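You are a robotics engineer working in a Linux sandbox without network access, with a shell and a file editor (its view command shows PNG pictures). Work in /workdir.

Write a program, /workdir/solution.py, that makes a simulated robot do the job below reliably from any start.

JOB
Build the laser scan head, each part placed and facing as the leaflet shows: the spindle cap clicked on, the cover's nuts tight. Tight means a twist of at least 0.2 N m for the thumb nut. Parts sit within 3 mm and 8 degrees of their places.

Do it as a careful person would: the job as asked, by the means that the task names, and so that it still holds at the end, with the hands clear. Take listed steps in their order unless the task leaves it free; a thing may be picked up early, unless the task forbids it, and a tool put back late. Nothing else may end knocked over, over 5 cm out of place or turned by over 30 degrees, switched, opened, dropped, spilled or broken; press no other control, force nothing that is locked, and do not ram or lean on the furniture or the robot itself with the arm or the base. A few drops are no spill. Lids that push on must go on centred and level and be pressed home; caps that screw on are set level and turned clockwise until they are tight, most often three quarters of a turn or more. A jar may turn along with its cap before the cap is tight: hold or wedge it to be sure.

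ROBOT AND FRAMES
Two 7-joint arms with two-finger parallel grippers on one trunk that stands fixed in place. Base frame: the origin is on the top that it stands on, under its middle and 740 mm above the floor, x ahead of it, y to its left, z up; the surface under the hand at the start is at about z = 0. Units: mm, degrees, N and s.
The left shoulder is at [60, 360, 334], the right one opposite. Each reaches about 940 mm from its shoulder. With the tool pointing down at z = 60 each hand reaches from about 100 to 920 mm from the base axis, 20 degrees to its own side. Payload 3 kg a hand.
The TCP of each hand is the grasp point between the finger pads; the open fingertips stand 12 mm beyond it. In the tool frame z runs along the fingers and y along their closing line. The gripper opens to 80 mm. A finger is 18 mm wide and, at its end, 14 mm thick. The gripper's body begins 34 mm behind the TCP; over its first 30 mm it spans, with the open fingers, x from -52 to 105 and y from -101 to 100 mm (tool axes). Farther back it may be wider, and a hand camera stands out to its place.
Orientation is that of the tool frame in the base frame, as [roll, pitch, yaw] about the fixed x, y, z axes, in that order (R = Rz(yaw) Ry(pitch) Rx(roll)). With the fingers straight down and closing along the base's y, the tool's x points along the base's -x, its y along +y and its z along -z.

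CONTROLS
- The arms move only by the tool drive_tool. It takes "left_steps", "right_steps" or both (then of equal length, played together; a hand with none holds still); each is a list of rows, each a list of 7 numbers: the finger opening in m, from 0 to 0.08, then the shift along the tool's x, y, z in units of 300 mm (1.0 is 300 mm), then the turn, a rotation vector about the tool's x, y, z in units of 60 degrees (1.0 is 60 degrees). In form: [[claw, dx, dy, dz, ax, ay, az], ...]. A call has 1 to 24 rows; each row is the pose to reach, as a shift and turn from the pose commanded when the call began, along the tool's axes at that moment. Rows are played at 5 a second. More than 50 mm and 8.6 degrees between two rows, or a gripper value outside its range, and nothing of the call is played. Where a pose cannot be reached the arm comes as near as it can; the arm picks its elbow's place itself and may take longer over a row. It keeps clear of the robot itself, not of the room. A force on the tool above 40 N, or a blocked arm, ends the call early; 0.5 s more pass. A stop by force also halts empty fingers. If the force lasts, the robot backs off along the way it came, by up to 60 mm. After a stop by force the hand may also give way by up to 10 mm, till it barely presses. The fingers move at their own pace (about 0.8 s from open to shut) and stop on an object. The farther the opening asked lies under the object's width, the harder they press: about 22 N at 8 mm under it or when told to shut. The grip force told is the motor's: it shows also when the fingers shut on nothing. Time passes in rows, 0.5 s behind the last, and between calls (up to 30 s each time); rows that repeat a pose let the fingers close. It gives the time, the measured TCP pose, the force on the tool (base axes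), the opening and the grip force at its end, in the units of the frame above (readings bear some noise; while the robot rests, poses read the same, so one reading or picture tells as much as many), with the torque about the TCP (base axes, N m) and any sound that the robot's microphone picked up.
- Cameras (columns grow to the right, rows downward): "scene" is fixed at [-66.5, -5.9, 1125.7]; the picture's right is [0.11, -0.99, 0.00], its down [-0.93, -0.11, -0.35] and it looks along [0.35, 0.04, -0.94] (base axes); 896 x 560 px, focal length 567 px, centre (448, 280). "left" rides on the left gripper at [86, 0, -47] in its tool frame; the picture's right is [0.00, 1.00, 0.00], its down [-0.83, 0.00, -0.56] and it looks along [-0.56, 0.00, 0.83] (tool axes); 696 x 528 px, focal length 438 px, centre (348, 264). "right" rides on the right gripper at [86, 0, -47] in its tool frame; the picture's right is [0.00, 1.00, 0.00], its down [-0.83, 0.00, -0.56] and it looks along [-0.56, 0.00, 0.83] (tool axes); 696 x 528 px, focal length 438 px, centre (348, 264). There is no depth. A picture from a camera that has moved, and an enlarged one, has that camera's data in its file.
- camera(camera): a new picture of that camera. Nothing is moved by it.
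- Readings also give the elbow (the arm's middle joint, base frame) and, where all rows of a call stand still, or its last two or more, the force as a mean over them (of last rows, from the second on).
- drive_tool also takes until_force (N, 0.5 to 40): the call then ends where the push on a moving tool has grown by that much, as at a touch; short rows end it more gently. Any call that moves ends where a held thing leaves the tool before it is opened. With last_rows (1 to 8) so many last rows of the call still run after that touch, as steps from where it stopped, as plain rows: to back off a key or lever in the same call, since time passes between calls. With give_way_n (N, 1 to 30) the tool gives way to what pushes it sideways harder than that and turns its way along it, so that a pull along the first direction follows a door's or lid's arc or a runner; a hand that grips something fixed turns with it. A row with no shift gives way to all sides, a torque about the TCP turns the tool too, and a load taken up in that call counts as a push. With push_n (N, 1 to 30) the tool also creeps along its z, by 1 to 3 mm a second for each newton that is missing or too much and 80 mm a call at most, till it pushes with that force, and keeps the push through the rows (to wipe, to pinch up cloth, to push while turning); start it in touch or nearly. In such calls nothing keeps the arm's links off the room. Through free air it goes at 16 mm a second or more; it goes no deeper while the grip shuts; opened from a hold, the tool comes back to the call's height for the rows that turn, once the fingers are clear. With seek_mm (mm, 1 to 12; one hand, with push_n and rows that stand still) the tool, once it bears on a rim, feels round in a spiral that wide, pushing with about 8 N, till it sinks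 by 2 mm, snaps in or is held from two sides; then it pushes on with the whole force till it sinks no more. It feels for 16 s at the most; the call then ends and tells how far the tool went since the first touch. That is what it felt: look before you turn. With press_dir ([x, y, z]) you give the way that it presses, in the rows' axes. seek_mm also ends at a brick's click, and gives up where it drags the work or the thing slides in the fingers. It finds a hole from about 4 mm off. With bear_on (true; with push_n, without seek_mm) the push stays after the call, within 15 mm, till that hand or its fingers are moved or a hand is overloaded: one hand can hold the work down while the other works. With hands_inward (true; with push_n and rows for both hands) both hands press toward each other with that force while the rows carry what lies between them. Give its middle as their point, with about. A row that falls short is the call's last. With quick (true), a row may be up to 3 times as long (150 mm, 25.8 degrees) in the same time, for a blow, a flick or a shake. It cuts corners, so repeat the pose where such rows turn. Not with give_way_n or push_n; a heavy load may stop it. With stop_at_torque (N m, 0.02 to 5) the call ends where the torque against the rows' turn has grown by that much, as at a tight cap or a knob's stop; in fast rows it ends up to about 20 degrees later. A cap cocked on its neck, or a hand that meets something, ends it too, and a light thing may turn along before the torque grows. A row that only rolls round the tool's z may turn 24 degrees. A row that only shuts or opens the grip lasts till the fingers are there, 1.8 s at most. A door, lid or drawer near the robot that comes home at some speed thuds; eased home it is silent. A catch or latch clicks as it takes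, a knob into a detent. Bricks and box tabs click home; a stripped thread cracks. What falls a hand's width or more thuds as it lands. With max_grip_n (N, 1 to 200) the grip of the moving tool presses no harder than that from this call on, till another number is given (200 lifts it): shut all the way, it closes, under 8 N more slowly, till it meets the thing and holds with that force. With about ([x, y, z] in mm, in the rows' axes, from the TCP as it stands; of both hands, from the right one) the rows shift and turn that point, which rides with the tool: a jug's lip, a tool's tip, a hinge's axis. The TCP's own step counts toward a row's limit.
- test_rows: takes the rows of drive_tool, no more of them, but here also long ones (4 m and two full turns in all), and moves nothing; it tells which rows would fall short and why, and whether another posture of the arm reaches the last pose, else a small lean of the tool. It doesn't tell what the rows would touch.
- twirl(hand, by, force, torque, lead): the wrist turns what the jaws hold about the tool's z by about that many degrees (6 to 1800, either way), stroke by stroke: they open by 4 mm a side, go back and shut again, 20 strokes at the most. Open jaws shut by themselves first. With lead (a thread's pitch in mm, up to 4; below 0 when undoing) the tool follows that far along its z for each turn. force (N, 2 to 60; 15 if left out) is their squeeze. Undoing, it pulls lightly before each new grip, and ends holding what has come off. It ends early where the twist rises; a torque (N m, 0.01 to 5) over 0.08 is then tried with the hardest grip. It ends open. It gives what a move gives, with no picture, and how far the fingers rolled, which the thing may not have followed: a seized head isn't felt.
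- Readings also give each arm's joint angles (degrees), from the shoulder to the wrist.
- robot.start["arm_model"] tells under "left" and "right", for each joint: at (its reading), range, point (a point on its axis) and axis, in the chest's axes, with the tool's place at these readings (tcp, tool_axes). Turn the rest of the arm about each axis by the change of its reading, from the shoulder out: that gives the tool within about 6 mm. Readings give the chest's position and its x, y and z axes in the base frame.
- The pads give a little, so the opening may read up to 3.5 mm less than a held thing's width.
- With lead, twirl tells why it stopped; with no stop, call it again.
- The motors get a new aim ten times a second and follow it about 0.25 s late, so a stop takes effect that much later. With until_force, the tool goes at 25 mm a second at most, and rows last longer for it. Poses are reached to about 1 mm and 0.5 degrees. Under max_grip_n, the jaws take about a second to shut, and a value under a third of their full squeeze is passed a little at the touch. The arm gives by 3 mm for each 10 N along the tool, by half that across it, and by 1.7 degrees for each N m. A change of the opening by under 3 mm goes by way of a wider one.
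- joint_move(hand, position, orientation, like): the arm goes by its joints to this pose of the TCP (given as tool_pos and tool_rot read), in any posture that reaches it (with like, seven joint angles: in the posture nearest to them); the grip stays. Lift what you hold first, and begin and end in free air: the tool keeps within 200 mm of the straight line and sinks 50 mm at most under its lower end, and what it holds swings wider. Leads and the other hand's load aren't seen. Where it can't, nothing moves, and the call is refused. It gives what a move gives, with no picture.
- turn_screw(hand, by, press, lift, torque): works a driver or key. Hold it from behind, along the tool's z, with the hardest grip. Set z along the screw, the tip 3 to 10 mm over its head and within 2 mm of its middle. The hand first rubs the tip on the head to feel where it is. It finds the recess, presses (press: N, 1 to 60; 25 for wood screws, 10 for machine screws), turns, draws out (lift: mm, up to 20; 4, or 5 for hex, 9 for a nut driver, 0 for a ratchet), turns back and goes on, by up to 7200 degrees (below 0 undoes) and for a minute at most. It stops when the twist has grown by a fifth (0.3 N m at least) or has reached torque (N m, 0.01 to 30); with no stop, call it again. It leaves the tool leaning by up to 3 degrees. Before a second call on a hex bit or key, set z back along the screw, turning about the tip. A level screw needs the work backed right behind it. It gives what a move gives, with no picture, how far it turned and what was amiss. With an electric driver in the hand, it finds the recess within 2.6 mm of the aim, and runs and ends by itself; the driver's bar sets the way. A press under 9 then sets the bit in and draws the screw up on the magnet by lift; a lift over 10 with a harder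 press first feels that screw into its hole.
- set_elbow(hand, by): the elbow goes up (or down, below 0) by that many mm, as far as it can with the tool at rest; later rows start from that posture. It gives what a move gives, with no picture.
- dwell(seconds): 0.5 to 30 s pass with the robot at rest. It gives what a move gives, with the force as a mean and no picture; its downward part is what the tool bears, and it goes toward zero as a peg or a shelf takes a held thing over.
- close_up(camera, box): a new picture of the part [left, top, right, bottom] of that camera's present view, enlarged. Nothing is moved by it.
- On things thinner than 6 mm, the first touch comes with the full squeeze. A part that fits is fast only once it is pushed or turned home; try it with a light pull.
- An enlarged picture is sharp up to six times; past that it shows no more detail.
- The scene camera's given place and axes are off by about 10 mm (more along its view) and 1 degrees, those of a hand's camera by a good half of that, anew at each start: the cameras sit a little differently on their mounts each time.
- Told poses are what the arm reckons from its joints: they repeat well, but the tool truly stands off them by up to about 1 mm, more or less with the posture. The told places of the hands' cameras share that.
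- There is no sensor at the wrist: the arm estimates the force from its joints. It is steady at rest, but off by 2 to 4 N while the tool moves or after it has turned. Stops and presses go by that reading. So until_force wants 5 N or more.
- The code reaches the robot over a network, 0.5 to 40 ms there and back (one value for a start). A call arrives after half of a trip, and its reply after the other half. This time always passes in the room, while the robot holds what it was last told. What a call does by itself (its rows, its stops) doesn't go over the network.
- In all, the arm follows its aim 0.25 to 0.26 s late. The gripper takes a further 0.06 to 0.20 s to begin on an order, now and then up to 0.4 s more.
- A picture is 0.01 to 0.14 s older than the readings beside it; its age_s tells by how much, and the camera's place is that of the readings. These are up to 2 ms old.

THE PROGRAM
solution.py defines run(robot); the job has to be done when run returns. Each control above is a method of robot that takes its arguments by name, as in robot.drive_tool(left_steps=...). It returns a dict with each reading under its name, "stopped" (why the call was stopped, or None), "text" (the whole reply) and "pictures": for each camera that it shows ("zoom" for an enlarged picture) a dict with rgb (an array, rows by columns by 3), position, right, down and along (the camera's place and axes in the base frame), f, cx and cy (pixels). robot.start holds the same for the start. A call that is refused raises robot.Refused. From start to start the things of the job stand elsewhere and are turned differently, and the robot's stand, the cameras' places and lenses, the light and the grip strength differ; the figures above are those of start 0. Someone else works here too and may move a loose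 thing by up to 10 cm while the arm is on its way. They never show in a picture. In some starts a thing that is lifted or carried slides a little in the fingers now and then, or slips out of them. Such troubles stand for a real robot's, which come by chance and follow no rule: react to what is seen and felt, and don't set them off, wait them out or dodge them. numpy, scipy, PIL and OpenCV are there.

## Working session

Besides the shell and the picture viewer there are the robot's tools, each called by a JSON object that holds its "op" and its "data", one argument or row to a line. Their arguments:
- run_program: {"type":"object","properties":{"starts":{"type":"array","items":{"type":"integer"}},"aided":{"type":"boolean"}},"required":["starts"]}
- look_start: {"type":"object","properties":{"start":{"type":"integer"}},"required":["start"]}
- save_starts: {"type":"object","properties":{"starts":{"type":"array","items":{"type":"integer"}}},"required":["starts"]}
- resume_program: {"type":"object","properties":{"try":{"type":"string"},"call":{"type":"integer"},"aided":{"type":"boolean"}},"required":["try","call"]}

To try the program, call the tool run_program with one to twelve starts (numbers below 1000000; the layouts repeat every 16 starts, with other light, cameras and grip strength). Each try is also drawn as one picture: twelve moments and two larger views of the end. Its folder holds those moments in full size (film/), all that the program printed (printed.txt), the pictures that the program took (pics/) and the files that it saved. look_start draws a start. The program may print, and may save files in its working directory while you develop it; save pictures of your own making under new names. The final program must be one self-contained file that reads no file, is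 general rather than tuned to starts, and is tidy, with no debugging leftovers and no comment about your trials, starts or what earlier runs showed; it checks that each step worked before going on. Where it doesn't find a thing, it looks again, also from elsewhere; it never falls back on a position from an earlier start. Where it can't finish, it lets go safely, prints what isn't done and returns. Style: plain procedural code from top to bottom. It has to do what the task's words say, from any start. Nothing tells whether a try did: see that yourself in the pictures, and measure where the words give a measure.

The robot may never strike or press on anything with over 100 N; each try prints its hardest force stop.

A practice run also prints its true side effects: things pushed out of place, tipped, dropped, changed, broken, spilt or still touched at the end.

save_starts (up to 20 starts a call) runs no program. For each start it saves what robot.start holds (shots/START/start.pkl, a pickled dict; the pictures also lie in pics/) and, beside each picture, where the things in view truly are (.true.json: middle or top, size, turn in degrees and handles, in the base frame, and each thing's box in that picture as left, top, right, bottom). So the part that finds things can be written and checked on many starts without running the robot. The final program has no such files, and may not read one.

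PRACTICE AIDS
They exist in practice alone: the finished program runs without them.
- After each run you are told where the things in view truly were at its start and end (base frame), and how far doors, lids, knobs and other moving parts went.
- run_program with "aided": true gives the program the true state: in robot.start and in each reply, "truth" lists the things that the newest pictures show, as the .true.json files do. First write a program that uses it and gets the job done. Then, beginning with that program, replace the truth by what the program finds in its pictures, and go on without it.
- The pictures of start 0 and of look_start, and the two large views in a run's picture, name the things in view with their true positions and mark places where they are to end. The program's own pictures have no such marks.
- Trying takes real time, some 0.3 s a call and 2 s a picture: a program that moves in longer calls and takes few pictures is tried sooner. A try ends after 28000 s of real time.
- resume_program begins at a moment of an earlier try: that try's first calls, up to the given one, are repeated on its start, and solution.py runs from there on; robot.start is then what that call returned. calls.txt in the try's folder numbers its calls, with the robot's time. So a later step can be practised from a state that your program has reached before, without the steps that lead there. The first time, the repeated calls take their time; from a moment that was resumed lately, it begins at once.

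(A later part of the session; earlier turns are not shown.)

{"op": "run_program", "data": {
  "starts": [64,65,66,67,69,71,75,77,78,79],
  "aided": true
}}

```text
start 64: the program ran to its end; ended at 1006 s after 710 calls; force stops 3, the hardest at 40 N; side effects: none; picture: runs/028_start64/film.png
truly, at the start (base frame, mm): scan head chassis middle [218.0, -58.0, 36.0], turned 170.0 degrees; laser module middle [358.0, 304.0, 21.0], turned 80.0 degrees; collimator lens middle [252.0, 109.0, 21.0], turned -53.0 degrees; slit plate middle [145.0, 120.0, 21.0], turned -14.0 degrees; beam shaper middle [237.0, 336.0, 18.0], turned -7.0 degrees; corner mirror middle [177.0, 185.0, 20.0], turned 56.0 degrees; scan lens middle [460.0, 202.0, 18.0], turned 111.0 degrees; sloped mirror middle [373.0, 456.0, 18.0], turned 40.0 degrees; beam sensor middle [420.0, 268.0, 16.0], turned 110.0 degrees; polygon mirror middle [507.0, 273.0, 7.0], turned 36.0 degrees; clear cover middle [284.0, -386.0, 12.0], turned 60.0 degrees; spindle cap middle [294.0, 384.0, 8.0], turned -99.0 degrees; thumb nut middle [500.0, -366.0, 9.0], turned 112.0 degrees; thumb nut middle [471.0, -201.0, 9.0], turned -38.0 degrees; leaflet middle [631.0, -68.0, 133.0], turned -96.0 degrees
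truly, at the end (base frame, mm): scan head chassis middle [298.0, 29.0, 36.0], turned 117.0 degrees; laser module middle [293.0, -67.0, 35.0], turned 117.0 degrees; collimator lens middle [269.0, -22.0, 35.0], turned -63.0 degrees; slit plate middle [251.0, 12.0, 35.0], turned -63.0 degrees; beam shaper middle [234.0, 45.0, 32.0], turned -63.0 degrees; corner mirror middle [213.0, 86.0, 34.0], turned 117.0 degrees; scan lens middle [325.0, 56.0, 32.0], turned 117.0 degrees; sloped mirror middle [350.0, 8.0, 32.0], turned 117.0 degrees; beam sensor middle [385.0, -29.0, 30.0], turned 117.0 degrees; polygon mirror middle [294.0, 117.0, 39.0], turned -123.0 degrees; clear cover middle [299.0, 29.0, 74.0], turned -63.0 degrees; spindle cap middle [294.0, 117.0, 54.0], turned -77.0 degrees; thumb nut middle [240.0, 143.0, 75.0], turned -56.0 degrees; thumb nut middle [471.0, -201.0, 9.0], turned -38.0 degrees
Not done: thumb nut 1, thumb nut 2
cpu 130 calls 711

start 65: the program ran to its end; ended at 1333 s after 914 calls; force stops 0; side effects: none; picture: runs/028_start65/film.png
truly, at the start (base frame, mm): scan head chassis middle [337.0, -59.0, 36.0], turned -92.0 degrees; laser module middle [375.0, 430.0, 21.0], turned 151.0 degrees; collimator lens middle [291.0, 120.0, 21.0], turned -94.0 degrees; slit plate middle [481.0, 152.0, 21.0], turned 104.0 degrees; beam shaper middle [419.0, 260.0, 18.0], turned -70.0 degrees; corner mirror middle [478.0, 217.0, 20.0], turned -84.0 degrees; scan lens middle [274.0, 313.0, 18.0], turned 157.0 degrees; sloped mirror middle [100.0, 25.0, 18.0], turned 69.0 degrees; beam sensor middle [136.0, 257.0, 16.0], turned 101.0 degrees; polygon mirror middle [485.0, -42.0, 7.0], turned -85.0 degrees; clear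 cover middle [295.0, -398.0, 12.0], turned -93.0 degrees; spindle cap middle [106.0, 94.0, 8.0], turned -28.0 degrees; thumb nut middle [566.0, -271.0, 9.0], turned 141.0 degrees; thumb nut middle [576.0, -378.0, 9.0], turned 13.0 degrees; leaflet middle [656.0, 46.0, 133.0], turned -86.0 degrees
truly, at the end (base frame, mm): scan head chassis middle [337.0, -60.0, 36.0], turned -92.0 degrees; laser module middle [390.0, 21.0, 35.0], turned -93.0 degrees; collimator lens middle [388.0, -30.0, 35.0], turned -93.0 degrees; slit plate middle [387.0, -68.0, 35.0], turned 87.0 degrees; beam shaper middle [385.0, -105.0, 32.0], turned -93.0 degrees; corner mirror middle [383.0, -151.0, 34.0], turned -92.0 degrees; scan lens middle [301.0, -70.0, 32.0], turned 87.0 degrees; sloped mirror middle [303.0, -16.0, 32.0], turned -93.0 degrees; beam sensor middle [291.0, 33.0, 30.0], turned -92.0 degrees; polygon mirror middle [298.0, -138.0, 39.0], turned -93.0 degrees; clear cover middle [337.0, -59.0, 74.0], turned -92.0 degrees; spindle cap middle [297.0, -138.0, 54.0], turned -140.0 degrees; thumb nut middle [331.0, -188.0, 75.0], turned -36.0 degrees; thumb nut middle [342.0, 68.0, 75.0], turned 167.0 degrees
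The scan head is built.
cpu 132 calls 915

start 66: the program ran to its end; ended at 1481 s after 1069 calls; force stops 13, the hardest at 40 N; side effects: none; picture: runs/028_start66/film.png
truly, at the start (base frame, mm): scan head chassis middle [275.0, -46.0, 36.0], turned 8.0 degrees; laser module middle [341.0, 439.0, 21.0], turned -67.0 degrees; collimator lens middle [471.0, 5.0, 21.0], turned -27.0 degrees; slit plate middle [329.0, 109.0, 21.0], turned 87.0 degrees; beam shaper middle [119.0, 93.0, 18.0], turned -57.0 degrees; corner mirror middle [547.0, 260.0, 20.0], turned -137.0 degrees; scan lens middle [436.0, 240.0, 18.0], turned -159.0 degrees; sloped mirror middle [247.0, 127.0, 18.0], turned -156.0 degrees; beam sensor middle [69.0, 142.0, 16.0], turned 85.0 degrees; polygon mirror middle [400.0, 161.0, 7.0], turned -15.0 degrees; clear cover middle [297.0, -364.0, 12.0], turned 151.0 degrees; spindle cap middle [186.0, 188.0, 8.0], turned 152.0 degrees; thumb nut middle [591.0, -367.0, 9.0], turned -6.0 degrees; thumb nut middle [538.0, -358.0, 9.0], turned 77.0 degrees; leaflet middle [622.0, -97.0, 133.0], turned -88.0 degrees
truly, at the end (base frame, mm): scan head chassis middle [393.0, -139.0, 36.0], turned 55.0 degrees; laser module middle [305.0, -178.0, 35.0], turned 55.0 degrees; collimator lens middle [334.0, -137.0, 35.0], turned 55.0 degrees; slit plate middle [355.0, -106.0, 35.0], turned 55.0 degrees; beam shaper middle [378.0, -75.0, 32.0], turned -125.0 degrees; corner mirror middle [404.0, -37.0, 34.0], turned 55.0 degrees; scan lens middle [430.0, -150.0, 32.0], turned -125.0 degrees; sloped mirror middle [399.0, -194.0, 32.0], turned 55.0 degrees; beam sensor middle [382.0, -242.0, 30.0], turned 55.0 degrees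; polygon mirror middle [468.0, -94.0, 39.0], turned -5.0 degrees; clear cover middle [393.0, -140.0, 74.0], turned -125.0 degrees; spindle cap middle [468.0, -94.0, 54.0], turned 144.0 degrees; thumb nut middle [320.0, -244.0, 75.0], turned -162.0 degrees; thumb nut middle [466.0, -34.0, 75.0], turned -81.0 degrees
The scan head is built.
cpu 147 calls 1070

start 67: the program ran to its end; ended at 1606 s after 919 calls; force stops 0; side effects: none; picture: runs/028_start67/film.png
truly, at the start (base frame, mm): scan head chassis middle [321.0, -63.0, 36.0], turned -87.0 degrees; laser module middle [445.0, 326.0, 21.0], turned -20.0 degrees; collimator lens middle [454.0, 68.0, 21.0], turned 150.0 degrees; slit plate middle [132.0, 221.0, 21.0], turned 25.0 degrees; beam shaper middle [150.0, -8.0, 18.0], turned -106.0 degrees; corner mirror middle [188.0, 77.0, 20.0], turned 103.0 degrees; scan lens middle [389.0, 399.0, 18.0], turned 144.0 degrees; sloped mirror middle [321.0, 200.0, 18.0], turned -99.0 degrees; beam sensor middle [300.0, 151.0, 16.0], turned -172.0 degrees; polygon mirror middle [499.0, 155.0, 7.0], turned 144.0 degrees; clear cover middle [338.0, -427.0, 12.0], turned -94.0 degrees; spindle cap middle [129.0, 85.0, 8.0], turned -35.0 degrees; thumb nut middle [171.0, -84.0, 9.0], turned 37.0 degrees; thumb nut middle [212.0, -264.0, 9.0], turned -82.0 degrees; leaflet middle [622.0, -124.0, 133.0], turned -93.0 degrees
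truly, at the end (base frame, mm): scan head chassis middle [321.0, -63.0, 36.0], turned -87.0 degrees; laser module middle [334.0, 25.0, 32.0], turned -115.0 degrees; collimator lens middle [480.0, 300.0, 21.0], turned -45.0 degrees; slit plate middle [132.0, 221.0, 21.0], turned 25.0 degrees; beam shaper middle [150.0, -8.0, 18.0], turned -106.0 degrees; corner mirror middle [188.0, 77.0, 20.0], turned 103.0 degrees; scan lens middle [389.0, 399.0, 18.0], turned 144.0 degrees; sloped mirror middle [321.0, 200.0, 18.0], turned -99.0 degrees; beam sensor middle [377.0, 279.0, 16.0], turned -135.0 degrees; polygon mirror middle [499.0, 155.0, 7.0], turned 144.0 degrees; clear cover middle [338.0, -427.0, 12.0], turned -94.0 degrees; spindle cap middle [129.0, 85.0, 8.0], turned -35.0 degrees; thumb nut middle [171.0, -84.0, 9.0], turned 37.0 degrees; thumb nut middle [212.0, -264.0, 9.0], turned -82.0 degrees
Not done: laser module, corner mirror, collimator lens, slit plate, beam shaper, polygon mirror, spindle cap, beam sensor, sloped mirror, scan lens, clear cover, thumb nut 1, thumb nut 2
cpu 1455 calls 920

start 69: the program ran to its end; ended at 686 s after 427 calls; force stops 0; side effects: none; picture: runs/028_start69/film.png
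truly, at the start (base frame, mm): scan head chassis middle [263.0, 24.0, 36.0], turned 141.0 degrees; laser module middle [542.0, 318.0, 21.0], turned -33.0 degrees; collimator lens middle [420.0, 376.0, 21.0], turned 77.0 degrees; slit plate middle [262.0, 349.0, 21.0], turned 176.0 degrees; beam shaper middle [356.0, 391.0, 18.0], turned -112.0 degrees; corner mirror middle [175.0, 508.0, 20.0], turned -126.0 degrees; scan lens middle [342.0, 257.0, 18.0], turned 73.0 degrees; sloped mirror middle [265.0, 227.0, 18.0], turned -37.0 degrees; beam sensor middle [476.0, 431.0, 16.0], turned 117.0 degrees; polygon mirror middle [444.0, 298.0, 7.0], turned -13.0 degrees; clear cover middle [243.0, -339.0, 12.0], turned -107.0 degrees; spindle cap middle [212.0, 230.0, 8.0], turned 153.0 degrees; thumb nut middle [494.0, -264.0, 9.0], turned -88.0 degrees; thumb nut middle [509.0, -29.0, 9.0], turned 110.0 degrees; leaflet middle [657.0, -22.0, 133.0], turned -90.0 degrees
truly, at the end (base frame, mm): scan head chassis middle [263.0, 24.0, 36.0], turned 142.0 degrees; laser module middle [297.0, -66.0, 35.0], turned 141.0 degrees; collimator lens middle [257.0, -35.0, 35.0], turned -39.0 degrees; slit plate middle [228.0, -11.0, 35.0], turned 141.0 degrees; beam shaper middle [198.0, 13.0, 32.0], turned 142.0 degrees; corner mirror middle [162.0, 41.0, 34.0], turned 141.0 degrees; scan lens middle [276.0, 60.0, 32.0], turned 142.0 degrees; sloped mirror middle [319.0, 27.0, 32.0], turned 142.0 degrees; beam sensor middle [366.0, 7.0, 30.0], turned 142.0 degrees; polygon mirror middle [223.0, 102.0, 39.0], turned 21.0 degrees; clear cover middle [264.0, 24.0, 74.0], turned 142.0 degrees; spindle cap middle [223.0, 103.0, 55.0], turned 151.0 degrees; thumb nut middle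 [163.0, 104.0, 75.0], turned 163.0 degrees; thumb nut middle [363.0, -55.0, 75.0], turned -85.0 degrees
The scan head is built.
cpu 82 calls 428

start 71: the program ran to its end; ended at 694 s after 444 calls; force stops 0; side effects: none; picture: runs/028_start71/film.png
truly, at the start (base frame, mm): scan head chassis middle [240.0, -13.0, 36.0], turned 8.0 degrees; laser module middle [381.0, 241.0, 21.0], turned 118.0 degrees; collimator lens middle [439.0, 260.0, 21.0], turned -36.0 degrees; slit plate middle [281.0, 256.0, 21.0], turned -13.0 degrees; beam shaper middle [461.0, -38.0, 18.0], turned -56.0 degrees; corner mirror middle [183.0, 254.0, 20.0], turned 59.0 degrees; scan lens middle [426.0, 35.0, 18.0], turned -14.0 degrees; sloped mirror middle [453.0, 118.0, 18.0], turned -172.0 degrees; beam sensor middle [391.0, 139.0, 16.0], turned 62.0 degrees; polygon mirror middle [491.0, -114.0, 7.0], turned -161.0 degrees; clear cover middle [291.0, -389.0, 12.0], turned -51.0 degrees; spindle cap middle [286.0, 142.0, 8.0], turned -164.0 degrees; thumb nut middle [493.0, -375.0, 9.0], turned -116.0 degrees; thumb nut middle [269.0, -189.0, 9.0], turned -125.0 degrees; leaflet middle [671.0, -14.0, 133.0], turned -90.0 degrees
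truly, at the end (base frame, mm): scan head chassis middle [239.0, -12.0, 36.0], turned 8.0 degrees; laser module middle [150.0, 26.0, 35.0], turned 8.0 degrees; collimator lens middle [201.0, 33.0, 35.0], turned 8.0 degrees; slit plate middle [238.0, 39.0, 35.0], turned 8.0 degrees; beam shaper middle [276.0, 43.0, 32.0], turned 8.0 degrees; corner mirror middle [321.0, 50.0, 34.0], turned 8.0 degrees; scan lens middle [256.0, -46.0, 32.0], turned 8.0 degrees; sloped mirror middle [202.0, -53.0, 32.0], turned 7.0 degrees; beam sensor middle [155.0, -73.0, 30.0], turned 7.0 degrees; polygon mirror middle [323.0, -37.0, 39.0], turned -172.0 degrees; clear cover middle [239.0, -12.0, 74.0], turned 7.0 degrees; spindle cap middle [323.0, -37.0, 54.0], turned 178.0 degrees; thumb nut middle [366.0, 5.0, 75.0], turned 133.0 degrees; thumb nut middle [112.0, -29.0, 75.0], turned 54.0 degrees
The scan head is built.
cpu 81 calls 445

start 75: the program ran to its end; ended at 2057 s after 1375 calls; force stops 2, the hardest at 40 N; side effects: none; picture: runs/028_start75/film.png
truly, at the start (base frame, mm): scan head chassis middle [382.0, -46.0, 36.0], turned -118.0 degrees; laser module middle [420.0, 206.0, 21.0], turned 160.0 degrees; collimator lens middle [97.0, 72.0, 21.0], turned 35.0 degrees; slit plate middle [307.0, 254.0, 21.0], turned 70.0 degrees; beam shaper middle [175.0, 222.0, 18.0], turned -51.0 degrees; corner mirror middle [310.0, 404.0, 20.0], turned -103.0 degrees; scan lens middle [382.0, 279.0, 18.0], turned 3.0 degrees; sloped mirror middle [243.0, 198.0, 18.0], turned 10.0 degrees; beam sensor middle [323.0, 190.0, 16.0], turned -149.0 degrees; polygon mirror middle [167.0, -30.0, 7.0], turned -134.0 degrees; clear cover middle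 [230.0, -416.0, 12.0], turned -80.0 degrees; spindle cap middle [241.0, 430.0, 8.0], turned -2.0 degrees; thumb nut middle [584.0, -429.0, 9.0], turned -127.0 degrees; thumb nut middle [549.0, -295.0, 9.0], turned -124.0 degrees; leaflet middle [664.0, -42.0, 133.0], turned -91.0 degrees
truly, at the end (base frame, mm): scan head chassis middle [414.0, 80.0, 36.0], turned -111.0 degrees; laser module middle [491.0, 140.0, 35.0], turned -111.0 degrees; collimator lens middle [473.0, 92.0, 35.0], turned -111.0 degrees; slit plate middle [459.0, 57.0, 35.0], turned 69.0 degrees; beam shaper middle [446.0, 21.0, 32.0], turned -111.0 degrees; corner mirror middle [429.0, -22.0, 34.0], turned -111.0 degrees; scan lens middle [377.0, 81.0, 32.0], turned 69.0 degrees; sloped mirror middle [396.0, 132.0, 32.0], turned -111.0 degrees; beam sensor middle [400.0, 183.0, 30.0], turned -111.0 degrees; polygon mirror middle [353.0, 18.0, 39.0], turned -111.0 degrees; clear cover middle [414.0, 80.0, 74.0], turned -110.0 degrees; spindle cap middle [352.0, 18.0, 54.0], turned -109.0 degrees; thumb nut middle [369.0, -39.0, 75.0], turned 43.0 degrees; thumb nut middle [460.0, 200.0, 75.0], turned 77.0 degrees
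The scan head is built.
cpu 263 calls 1376

start 77: the program ran to its end; ended at 766 s after 457 calls; force stops 0; side effects: none; picture: runs/028_start77/film.png
truly, at the start (base frame, mm): scan head chassis middle [240.0, -181.0, 36.0], turned -6.0 degrees; laser module middle [411.0, 101.0, 21.0], turned -46.0 degrees; collimator lens middle [519.0, 340.0, 21.0], turned 154.0 degrees; slit plate middle [283.0, 307.0, 21.0], turned 59.0 degrees; beam shaper middle [217.0, 341.0, 18.0], turned 167.0 degrees; corner mirror middle [342.0, -26.0, 20.0], turned 55.0 degrees; scan lens middle [310.0, 126.0, 18.0], turned -137.0 degrees; sloped mirror middle [476.0, 211.0, 18.0], turned 169.0 degrees; beam sensor middle [248.0, 225.0, 16.0], turned 22.0 degrees; polygon mirror middle [169.0, 119.0, 7.0], turned -58.0 degrees; clear cover middle [241.0, -461.0, 12.0], turned 95.0 degrees; spindle cap middle [311.0, 368.0, 8.0], turned 120.0 degrees; thumb nut middle [458.0, -300.0, 9.0], turned 157.0 degrees; thumb nut middle [482.0, -169.0, 9.0], turned -101.0 degrees; leaflet middle [651.0, -92.0, 133.0], turned -86.0 degrees
truly, at the end (base frame, mm): scan head chassis middle [240.0, -180.0, 36.0], turned -6.0 degrees; laser module middle [162.0, -123.0, 35.0], turned -6.0 degrees; collimator lens middle [213.0, -127.0, 35.0], turned -6.0 degrees; slit plate middle [251.0, -131.0, 35.0], turned -6.0 degrees; beam shaper middle [289.0, -135.0, 32.0], turned 175.0 degrees; corner mirror middle [335.0, -139.0, 34.0], turned -5.0 degrees; scan lens middle [248.0, -218.0, 32.0], turned 174.0 degrees; sloped mirror middle [195.0, -212.0, 32.0], turned -5.0 degrees; beam sensor middle [145.0, -222.0, 30.0], turned -6.0 degrees; polygon mirror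 middle [317.0, -224.0, 39.0], turned -66.0 degrees; clear cover middle [241.0, -181.0, 74.0], turned -6.0 degrees; spindle cap middle [316.0, -224.0, 55.0], turned 39.0 degrees; thumb nut middle [368.0, -193.0, 75.0], turned -58.0 degrees; thumb nut middle [113.0, -168.0, 75.0], turned 55.0 degrees
The scan head is built.
cpu 128 calls 458

start 78: the program ran to its end; ended at 1198 s after 815 calls; force stops 0; side effects: none; picture: runs/028_start78/film.png
truly, at the start (base frame, mm): scan head chassis middle [240.0, -67.0, 36.0], turned -107.0 degrees; laser module middle [277.0, 193.0, 21.0], turned -6.0 degrees; collimator lens middle [413.0, 86.0, 21.0], turned -101.0 degrees; slit plate middle [411.0, 212.0, 21.0], turned -25.0 degrees; beam shaper middle [204.0, 311.0, 18.0], turned 130.0 degrees; corner mirror middle [374.0, 336.0, 20.0], turned -135.0 degrees; scan lens middle [433.0, -48.0, 18.0], turned -29.0 degrees; sloped mirror middle [185.0, 133.0, 18.0], turned 87.0 degrees; beam sensor middle [337.0, 397.0, 16.0], turned 61.0 degrees; polygon mirror middle [499.0, 36.0, 7.0], turned 24.0 degrees; clear cover middle [291.0, -424.0, 12.0], turned 112.0 degrees; spindle cap middle [119.0, 189.0, 8.0], turned 71.0 degrees; thumb nut middle [519.0, -275.0, 9.0], turned -150.0 degrees; thumb nut middle [582.0, -438.0, 9.0], turned -98.0 degrees; leaflet middle [666.0, -94.0, 133.0], turned -90.0 degrees
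truly, at the end (base frame, mm): scan head chassis middle [241.0, -64.0, 36.0], turned -107.0 degrees; laser module middle [313.0, 0.0, 35.0], turned -107.0 degrees; collimator lens middle [298.0, -48.0, 35.0], turned -107.0 degrees; slit plate middle [287.0, -85.0, 35.0], turned -107.0 degrees; beam shaper middle [276.0, -121.0, 32.0], turned -107.0 degrees; corner mirror middle [262.0, -165.0, 34.0], turned -107.0 degrees; scan lens middle [203.0, -66.0, 32.0], turned -107.0 degrees; sloped mirror middle [219.0, -14.0, 32.0], turned -107.0 degrees; beam sensor middle [220.0, 37.0, 30.0], turned -107.0 degrees; polygon mirror middle [183.0, -130.0, 39.0], turned -47.0 degrees; clear cover middle [241.0, -64.0, 74.0], turned -107.0 degrees; spindle cap middle [183.0, -130.0, 54.0], turned 72.0 degrees; thumb nut middle [278.0, 58.0, 75.0], turned 98.0 degrees; thumb nut middle [204.0, -187.0, 75.0], turned 23.0 degrees
The scan head is built.
cpu 121 calls 816

start 79: the program ran to its end; ended at 830 s after 525 calls; force stops 0; side effects: none; picture: runs/028_start79/film.png
truly, at the start (base frame, mm): scan head chassis middle [228.0, -83.0, 36.0], turned -145.0 degrees; laser module middle [279.0, 187.0, 21.0], turned -122.0 degrees; collimator lens middle [438.0, -72.0, 21.0], turned 125.0 degrees; slit plate middle [152.0, 201.0, 21.0], turned 136.0 degrees; beam shaper middle [504.0, -129.0, 18.0], turned -66.0 degrees; corner mirror middle [227.0, 404.0, 20.0], turned -77.0 degrees; scan lens middle [420.0, -131.0, 18.0], turned 0.0 degrees; sloped mirror middle [371.0, 312.0, 18.0], turned -14.0 degrees; beam sensor middle [455.0, 292.0, 16.0], turned 107.0 degrees; polygon mirror middle [354.0, 221.0, 7.0], turned 41.0 degrees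; clear cover middle [328.0, -455.0, 12.0], turned 127.0 degrees; spindle cap middle [183.0, 266.0, 8.0], turned 166.0 degrees; thumb nut middle [510.0, -192.0, 9.0], turned -83.0 degrees; thumb nut middle [524.0, -255.0, 9.0], turned 33.0 degrees; leaflet middle [662.0, -73.0, 133.0], turned -88.0 degrees
truly, at the end (base frame, mm): scan head chassis middle [228.0, -83.0, 36.0], turned -145.0 degrees; laser module middle [324.0, -76.0, 35.0], turned -145.0 degrees; collimator lens middle [283.0, -106.0, 35.0], turned 36.0 degrees; slit plate middle [252.0, -127.0, 35.0], turned -144.0 degrees; beam shaper middle [221.0, -150.0, 32.0], turned -145.0 degrees; corner mirror middle [183.0, -176.0, 34.0], turned -145.0 degrees; scan lens middle [197.0, -61.0, 32.0], turned 35.0 degrees; sloped mirror middle [242.0, -30.0, 32.0], turned -145.0 degrees; beam sensor middle [273.0, 10.0, 30.0], turned -144.0 degrees; polygon mirror middle [142.0, -100.0, 39.0], turned -25.0 degrees; clear cover middle [228.0, -83.0, 74.0], turned -145.0 degrees; spindle cap middle [142.0, -100.0, 54.0], turned 173.0 degrees; thumb nut middle [123.0, -157.0, 75.0], turned -18.0 degrees; thumb nut middle [332.0, -9.0, 75.0], turned 152.0 degrees
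The scan head is built.
cpu 127 calls 526
```

```bash
cd /workdir; for s in 64 66 75; do python dev/odd.py 028_start$s | head -40; done
```

```text
== 028_start64
thumb nu [534] chassis 0.2 [-0.9 -1.24 -0.04] [ 0. -0.1 1.18]
  strokes 0 [('2943', '-3', 'N'), ('2963', '-3', 'N'), ('2983', '-3', 'N'), ('3003', '-4', 'N')]
thumb nu [534] seated 0.0 [0. 0. 0.] [0. 0. 0.] off truth [-3.45 10.52 -0.27] yaw 0.2 tilt 0.1/0
thumb nu [553] lies thumb nut 1 989 0.61 [-0. -0.01 1. ] off truth [-0.23 0.75 0.47] yaw 6.1 tilt 0.4/0
thumb nu [557] REFUSED pick None
thumb nu [560] REFUSED pick None
thumb nu [564] REFUSED pick None
thumb nu [567] REFUSED pick None
thumb nu [570] REFUSED pick None
thumb nu [573] REFUSED pick None
thumb nu [576] REFUSED pick None
thumb nu [579] REFUSED pick None
thumb nu [583] REFUSED pick None
thumb nu [587] REFUSED pick None
thumb nu [591] REFUSED pick None
thumb nu [606] chassis 0.06 [-1.99 1.32 -0.55] [-0.02 -0.05 -0.12]
thumb nu [606] hold 0.0 [ 0. 0. -0.] [0. 0. 0.] off truth [ 1.69 -0.34 10.13] yaw -5.4 tilt 0.8/19
thumb nu [610] SLID 0.16 0.74
thumb nu [610] hold 0.74 [ 1.03 -0.08 6.59] [ 0.06 -3.82 -0.2 ] off truth [ 0.69 -0.06 2.14] yaw -3.8 tilt 3.8/4
thumb nu [647] chassis anew [(0.06, (np.float64(1.3266585599866045), np.float64(0.43515622197128806))), (0.51, (np.float64(119.7142498619698), np.float64(52.74
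thumb nu [647] leads thumb nut 1 [(-5, [431.0, -75.0]), (-223, [476.0, -229.0]), (-60, [328.0, -128.0]), (-63, [347.0, 154.0]), (-18, [205.0, 155.0]), (-75, [6
thumb nu [669] lies thumb nut 1 1022 0.79 [0. 0. 1.] off truth [0.21 0.18 0.49] yaw -1.5 tilt 0.3/0
thumb nu [689] PLAN thumb nut 1 ('thumb nut 1', 'right', 'fasten', 2.1, 25.5, 180, [70.0, 11.0, 0.0, 130.0, 0.0, 39.0, -66.0])
  strokes -70 [('141', '141', 'N'), ('182', '42', 'S'), ('202', '7', 'S'), ('222', '15', 'S')]
== 028_start66
slit pla [137] LOST slit plate 0.0 None None
slit pla [170] chassis anew [(0.77, (np.float64(0.4490068387765521), np.float64(0.09188409193567329))), (0.78, (np.float64(0.4722282238818957), np.float64(0.09
slit pla [170] leads slit plate [(784, [330.0, 105.0]), (760, [330.0, 106.0]), (-95, [272.0, 109.0]), (-184, [423.0, -121.0]), (-127, [141.0, 91.0]), (-234, [9
slit pla [192] lies slit plate 1032 0.72 [0. 0. 1.] off truth [0.23 0.41 0.42] yaw 0.0 tilt 0.2/0
  strokes 0 [('2940', '0', 'N'), ('2960', '0', 'N'), ('2980', '0', 'N'), ('3000', '0', 'N')]
thumb nu [737] seated 0.55 [ 1.1 -0.06 3.19] [ 0.03 0.47 -0.8 ] off truth [ 0.05 -0.42 -5.24] yaw 4.4 tilt 0.1/0
thumb nu [761] lies thumb nut 1 734 0.6 [ 0. -0. 1.] off truth [-0.6 -0.37 0.28] yaw -5.7 tilt 0.0/0
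thumb nu [761] PLAN thumb nut 1 ('thumb nut 1', 'left', 'fasten', 1.5, 25.5, 180, [48.0, 8.0, 0.0, 134.0, -0.0, 38.0, 83.0])
  strokes -20 [('1960', '139', 'N'), ('1983', '22', 'S'), ('2003', '3', 'S'), ('2027', '24', 'S')]
thumb nu [941] chassis 0.2 [-1.01 -2.03 -1.27] [-0.02 0.09 1.28]
  strokes -5 [('2440', '0', 's'), ('2460', '12', 'S'), ('2480', '9', 'S'), ('2500', '12', 'S')]
thumb nu [941] seated 0.0 [0. 0. 0.] [0. 0. 0.] off truth [ 0.43 17.68 0.43] yaw -2.2 tilt 0.1/0
thumb nu [968] lies thumb nut 2 819 0.66 [ 0. -0.01 1. ] off truth [-0.5 0.25 0.09] yaw -6.1 tilt 0.3/0
thumb nu [981] chassis 0.1 [-1.53 -0.3 -0.43] [ 0. 0.08 -0.16]
thumb nu [981] hold 0.0 [-0. -0. -0.] [ 0. -0. -0.] off truth [ 0.25 2.01 11.82] yaw 2.3 tilt 0.3/20
thumb nu [985] SLID 0.24 0.56
thumb nu [985] hold 0.56 [-1.94 -0.49 9.66] [ 0.42 1.55 -0.05] off truth [-1.14 0.42 1.98] yaw -8.1 tilt 1.7/3
thumb nu [1024] chassis anew [(0.02, (np.float64(0.9038613282665158), np.float64(0.36273646098264917))), (0.47, (np.float64(149.71161245214657), np.float64(46.
thumb nu [1024] leads thumb nut 2 [(-158, [411.0, -285.0]), (-172, [427.0, -265.0]), (-77, [424.0, 712.0]), (-54, [66.0, 26.0]), (-171, [341.0, -293.0]), (-125
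thumb nu [1044] lies thumb nut 2 826 0.74 [0. 0. 1.] off truth [-0.41 -0.73 0.22] yaw -3.0 tilt 0.2/0
== 028_start75
corner m [89] hold 0.83 [0.75 0.21 0.44] [ 0.74 0.32 -3.03] off truth [ 0.94 0.19 -0.33] yaw -1.8 tilt 1.1/1
spindle  [184] find again spindle cap -395 0.0 off truth [64.82 20.04 0.29] yaw -4.3 tilt 0.0/0
spindle  [219] chassis anew [(0.69, (np.float64(0.6352953217171107), np.float64(0.17519782749696194))), (0.68, (np.float64(0.5481054870361196), np.float64(0.24
spindle  [219] leads spindle cap [(1069, [177.0, 412.0]), (-64, [312.0, 171.0]), (-89, [408.0, -205.0]), (-49, [269.0, 194.0]), (-68, [539.0, 26.0]), (-129, [6
spindle  [226] lies spindle cap 1009 0.87 [-0.01 -0. 1. ] off truth [0.3 0.03 0.24] yaw -1.6 tilt 0.4/0
clear co [326] PLAN clear cover ('clear cover', 'left', 'push', 5.0, 20.0, 180, [79.0, 64.0, 0.0, 49.0, 0.0, 66.0, -91.0])
clear co [333] REFUSED pick None
clear co [333] PLAN clear cover ('clear cover', 'left', 'push', 4.5, 20.0, 165, [73.0, 66.0, 8.0, 47.0, 8.0, 68.0, -98.0])
clear co [356] LOST clear cover 0.0 None None
clear co [379] chassis anew [(0.71, (np.float64(0.5485971784097209), np.float64(0.15833924515244857))), (0.73, (np.float64(0.7186528143877368), np.float64(0.25
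clear co [379] DOUBTED ['thumb nut 1']
clear co [379] leads clear cover [(233, [273.0, -395.0]), (-653, [241.0, -308.0]), (-387, [531.0, 34.0]), (-441, [416.0, -178.0]), (100, [68.0, 11.0]), (-254, 
clear co [389] lies clear cover 2456 0.74 [0. 0. 1.] off truth [1.72 1.26 0.57] yaw 0.2 tilt 0.1/0
thumb nu [764] chassis 0.74 [ 2.74 -0.93 0.14] [-0.04 0.07 -0.07]
  strokes 0 [('2940', '0', 'N'), ('2960', '0', 'N'), ('2980', '0', 'N'), ('3000', '0', 'N')]
thumb nu [764] seated 0.61 [ 1.04 -0.48 2.98] [0.08 0.23 0.47] off truth [ 0.52 0.39 -4.53] yaw 4.1 tilt 0.1/0
thumb nu [788] lies thumb nut 1 937 0.66 [ 0. -0. 1.] off truth [0.56 0.83 0.19] yaw -7.3 tilt 0.3/0
thumb nu [788] PLAN thumb nut 1 ('thumb nut 1', 'left', 'fasten', 1.4, 25.5, 180, [63.0, 17.0, -0.0, 120.0, 0.0, 43.0, 78.0])
  strokes -25 [('1847', '140', 'N'), ('1912', '65', 'S'), ('1932', '3', 'S'), ('1959', '27', 'S')]
thumb nu [1175] chassis 0.21 [-0.45 -3.44 -0.79] [-0.21 -0.01 -0.73]
  strokes 0 [('2940', '0', 'N'), ('2960', '0', 'N'), ('2980', '0', 'N'), ('3000', '0', 'N')]
thumb nu [1175] seated 0.0 [0. 0. 0.] [0. 0. 0.] off truth [ -3.66 -12.66 -5.28] yaw 4.8 tilt 0.1/0
thumb nu [1196] lies thumb nut 2 827 0.64 [-0. 0. 1.] off truth [0.03 0.49 0.45] yaw 9.0 tilt 0.3/0
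thumb nu [1208] chassis 0.08 [-0.56 0.8 -0.27] [-0.14 0.03 -0.1 ]
thumb nu [1208] hold 0.0 [0. 0. 0.] [0. 0. 0.] off truth [ 0.4 -0.54 8.05] yaw -4.9 tilt 0.3/19
thumb nu [1212] SLID 0.15 0.58
thumb nu [1212] hold 0.58 [ 2.91 -0.14 5.33] [-0.2 -2.26 0.05] off truth [-0.38 0.27 1.58] yaw -4.2 tilt 2.1/2
thumb nu [1250] chassis anew [(0.07, (np.float64(4.374788991472986), np.float64(2.1529711300252052))), (0.43, (np.float64(134.88274068381043), np.float64(7.894
thumb nu [1250] leads thumb nut 2 [(-111, [543.0, 154.0]), (-89, [476.0, -41.0]), (74, [68.0, 10.0]), (-105, [283.0, 13.0]), (-162, [483.0, 224.0]), (58, [394.
thumb nu [1271] lies thumb nut 2 -522 0.19 [0.81 0.22 0.55] at [269.4 721.52 7.96] yaw -122.2 tilt 56.6
thumb nu [1314] PLAN thumb nut 2 ('thumb nut 2', 'right', 'fasten', 1.3, 25.5, 180, [55.0, 34.0, -0.0, 93.0, -0.0, 53.0, -67.0])
  strokes -70 [('1901', '140', 'N'), ('1983', '82', 'S'), ('2003', '1', 'S'), ('2023', '1', 'S')]
```

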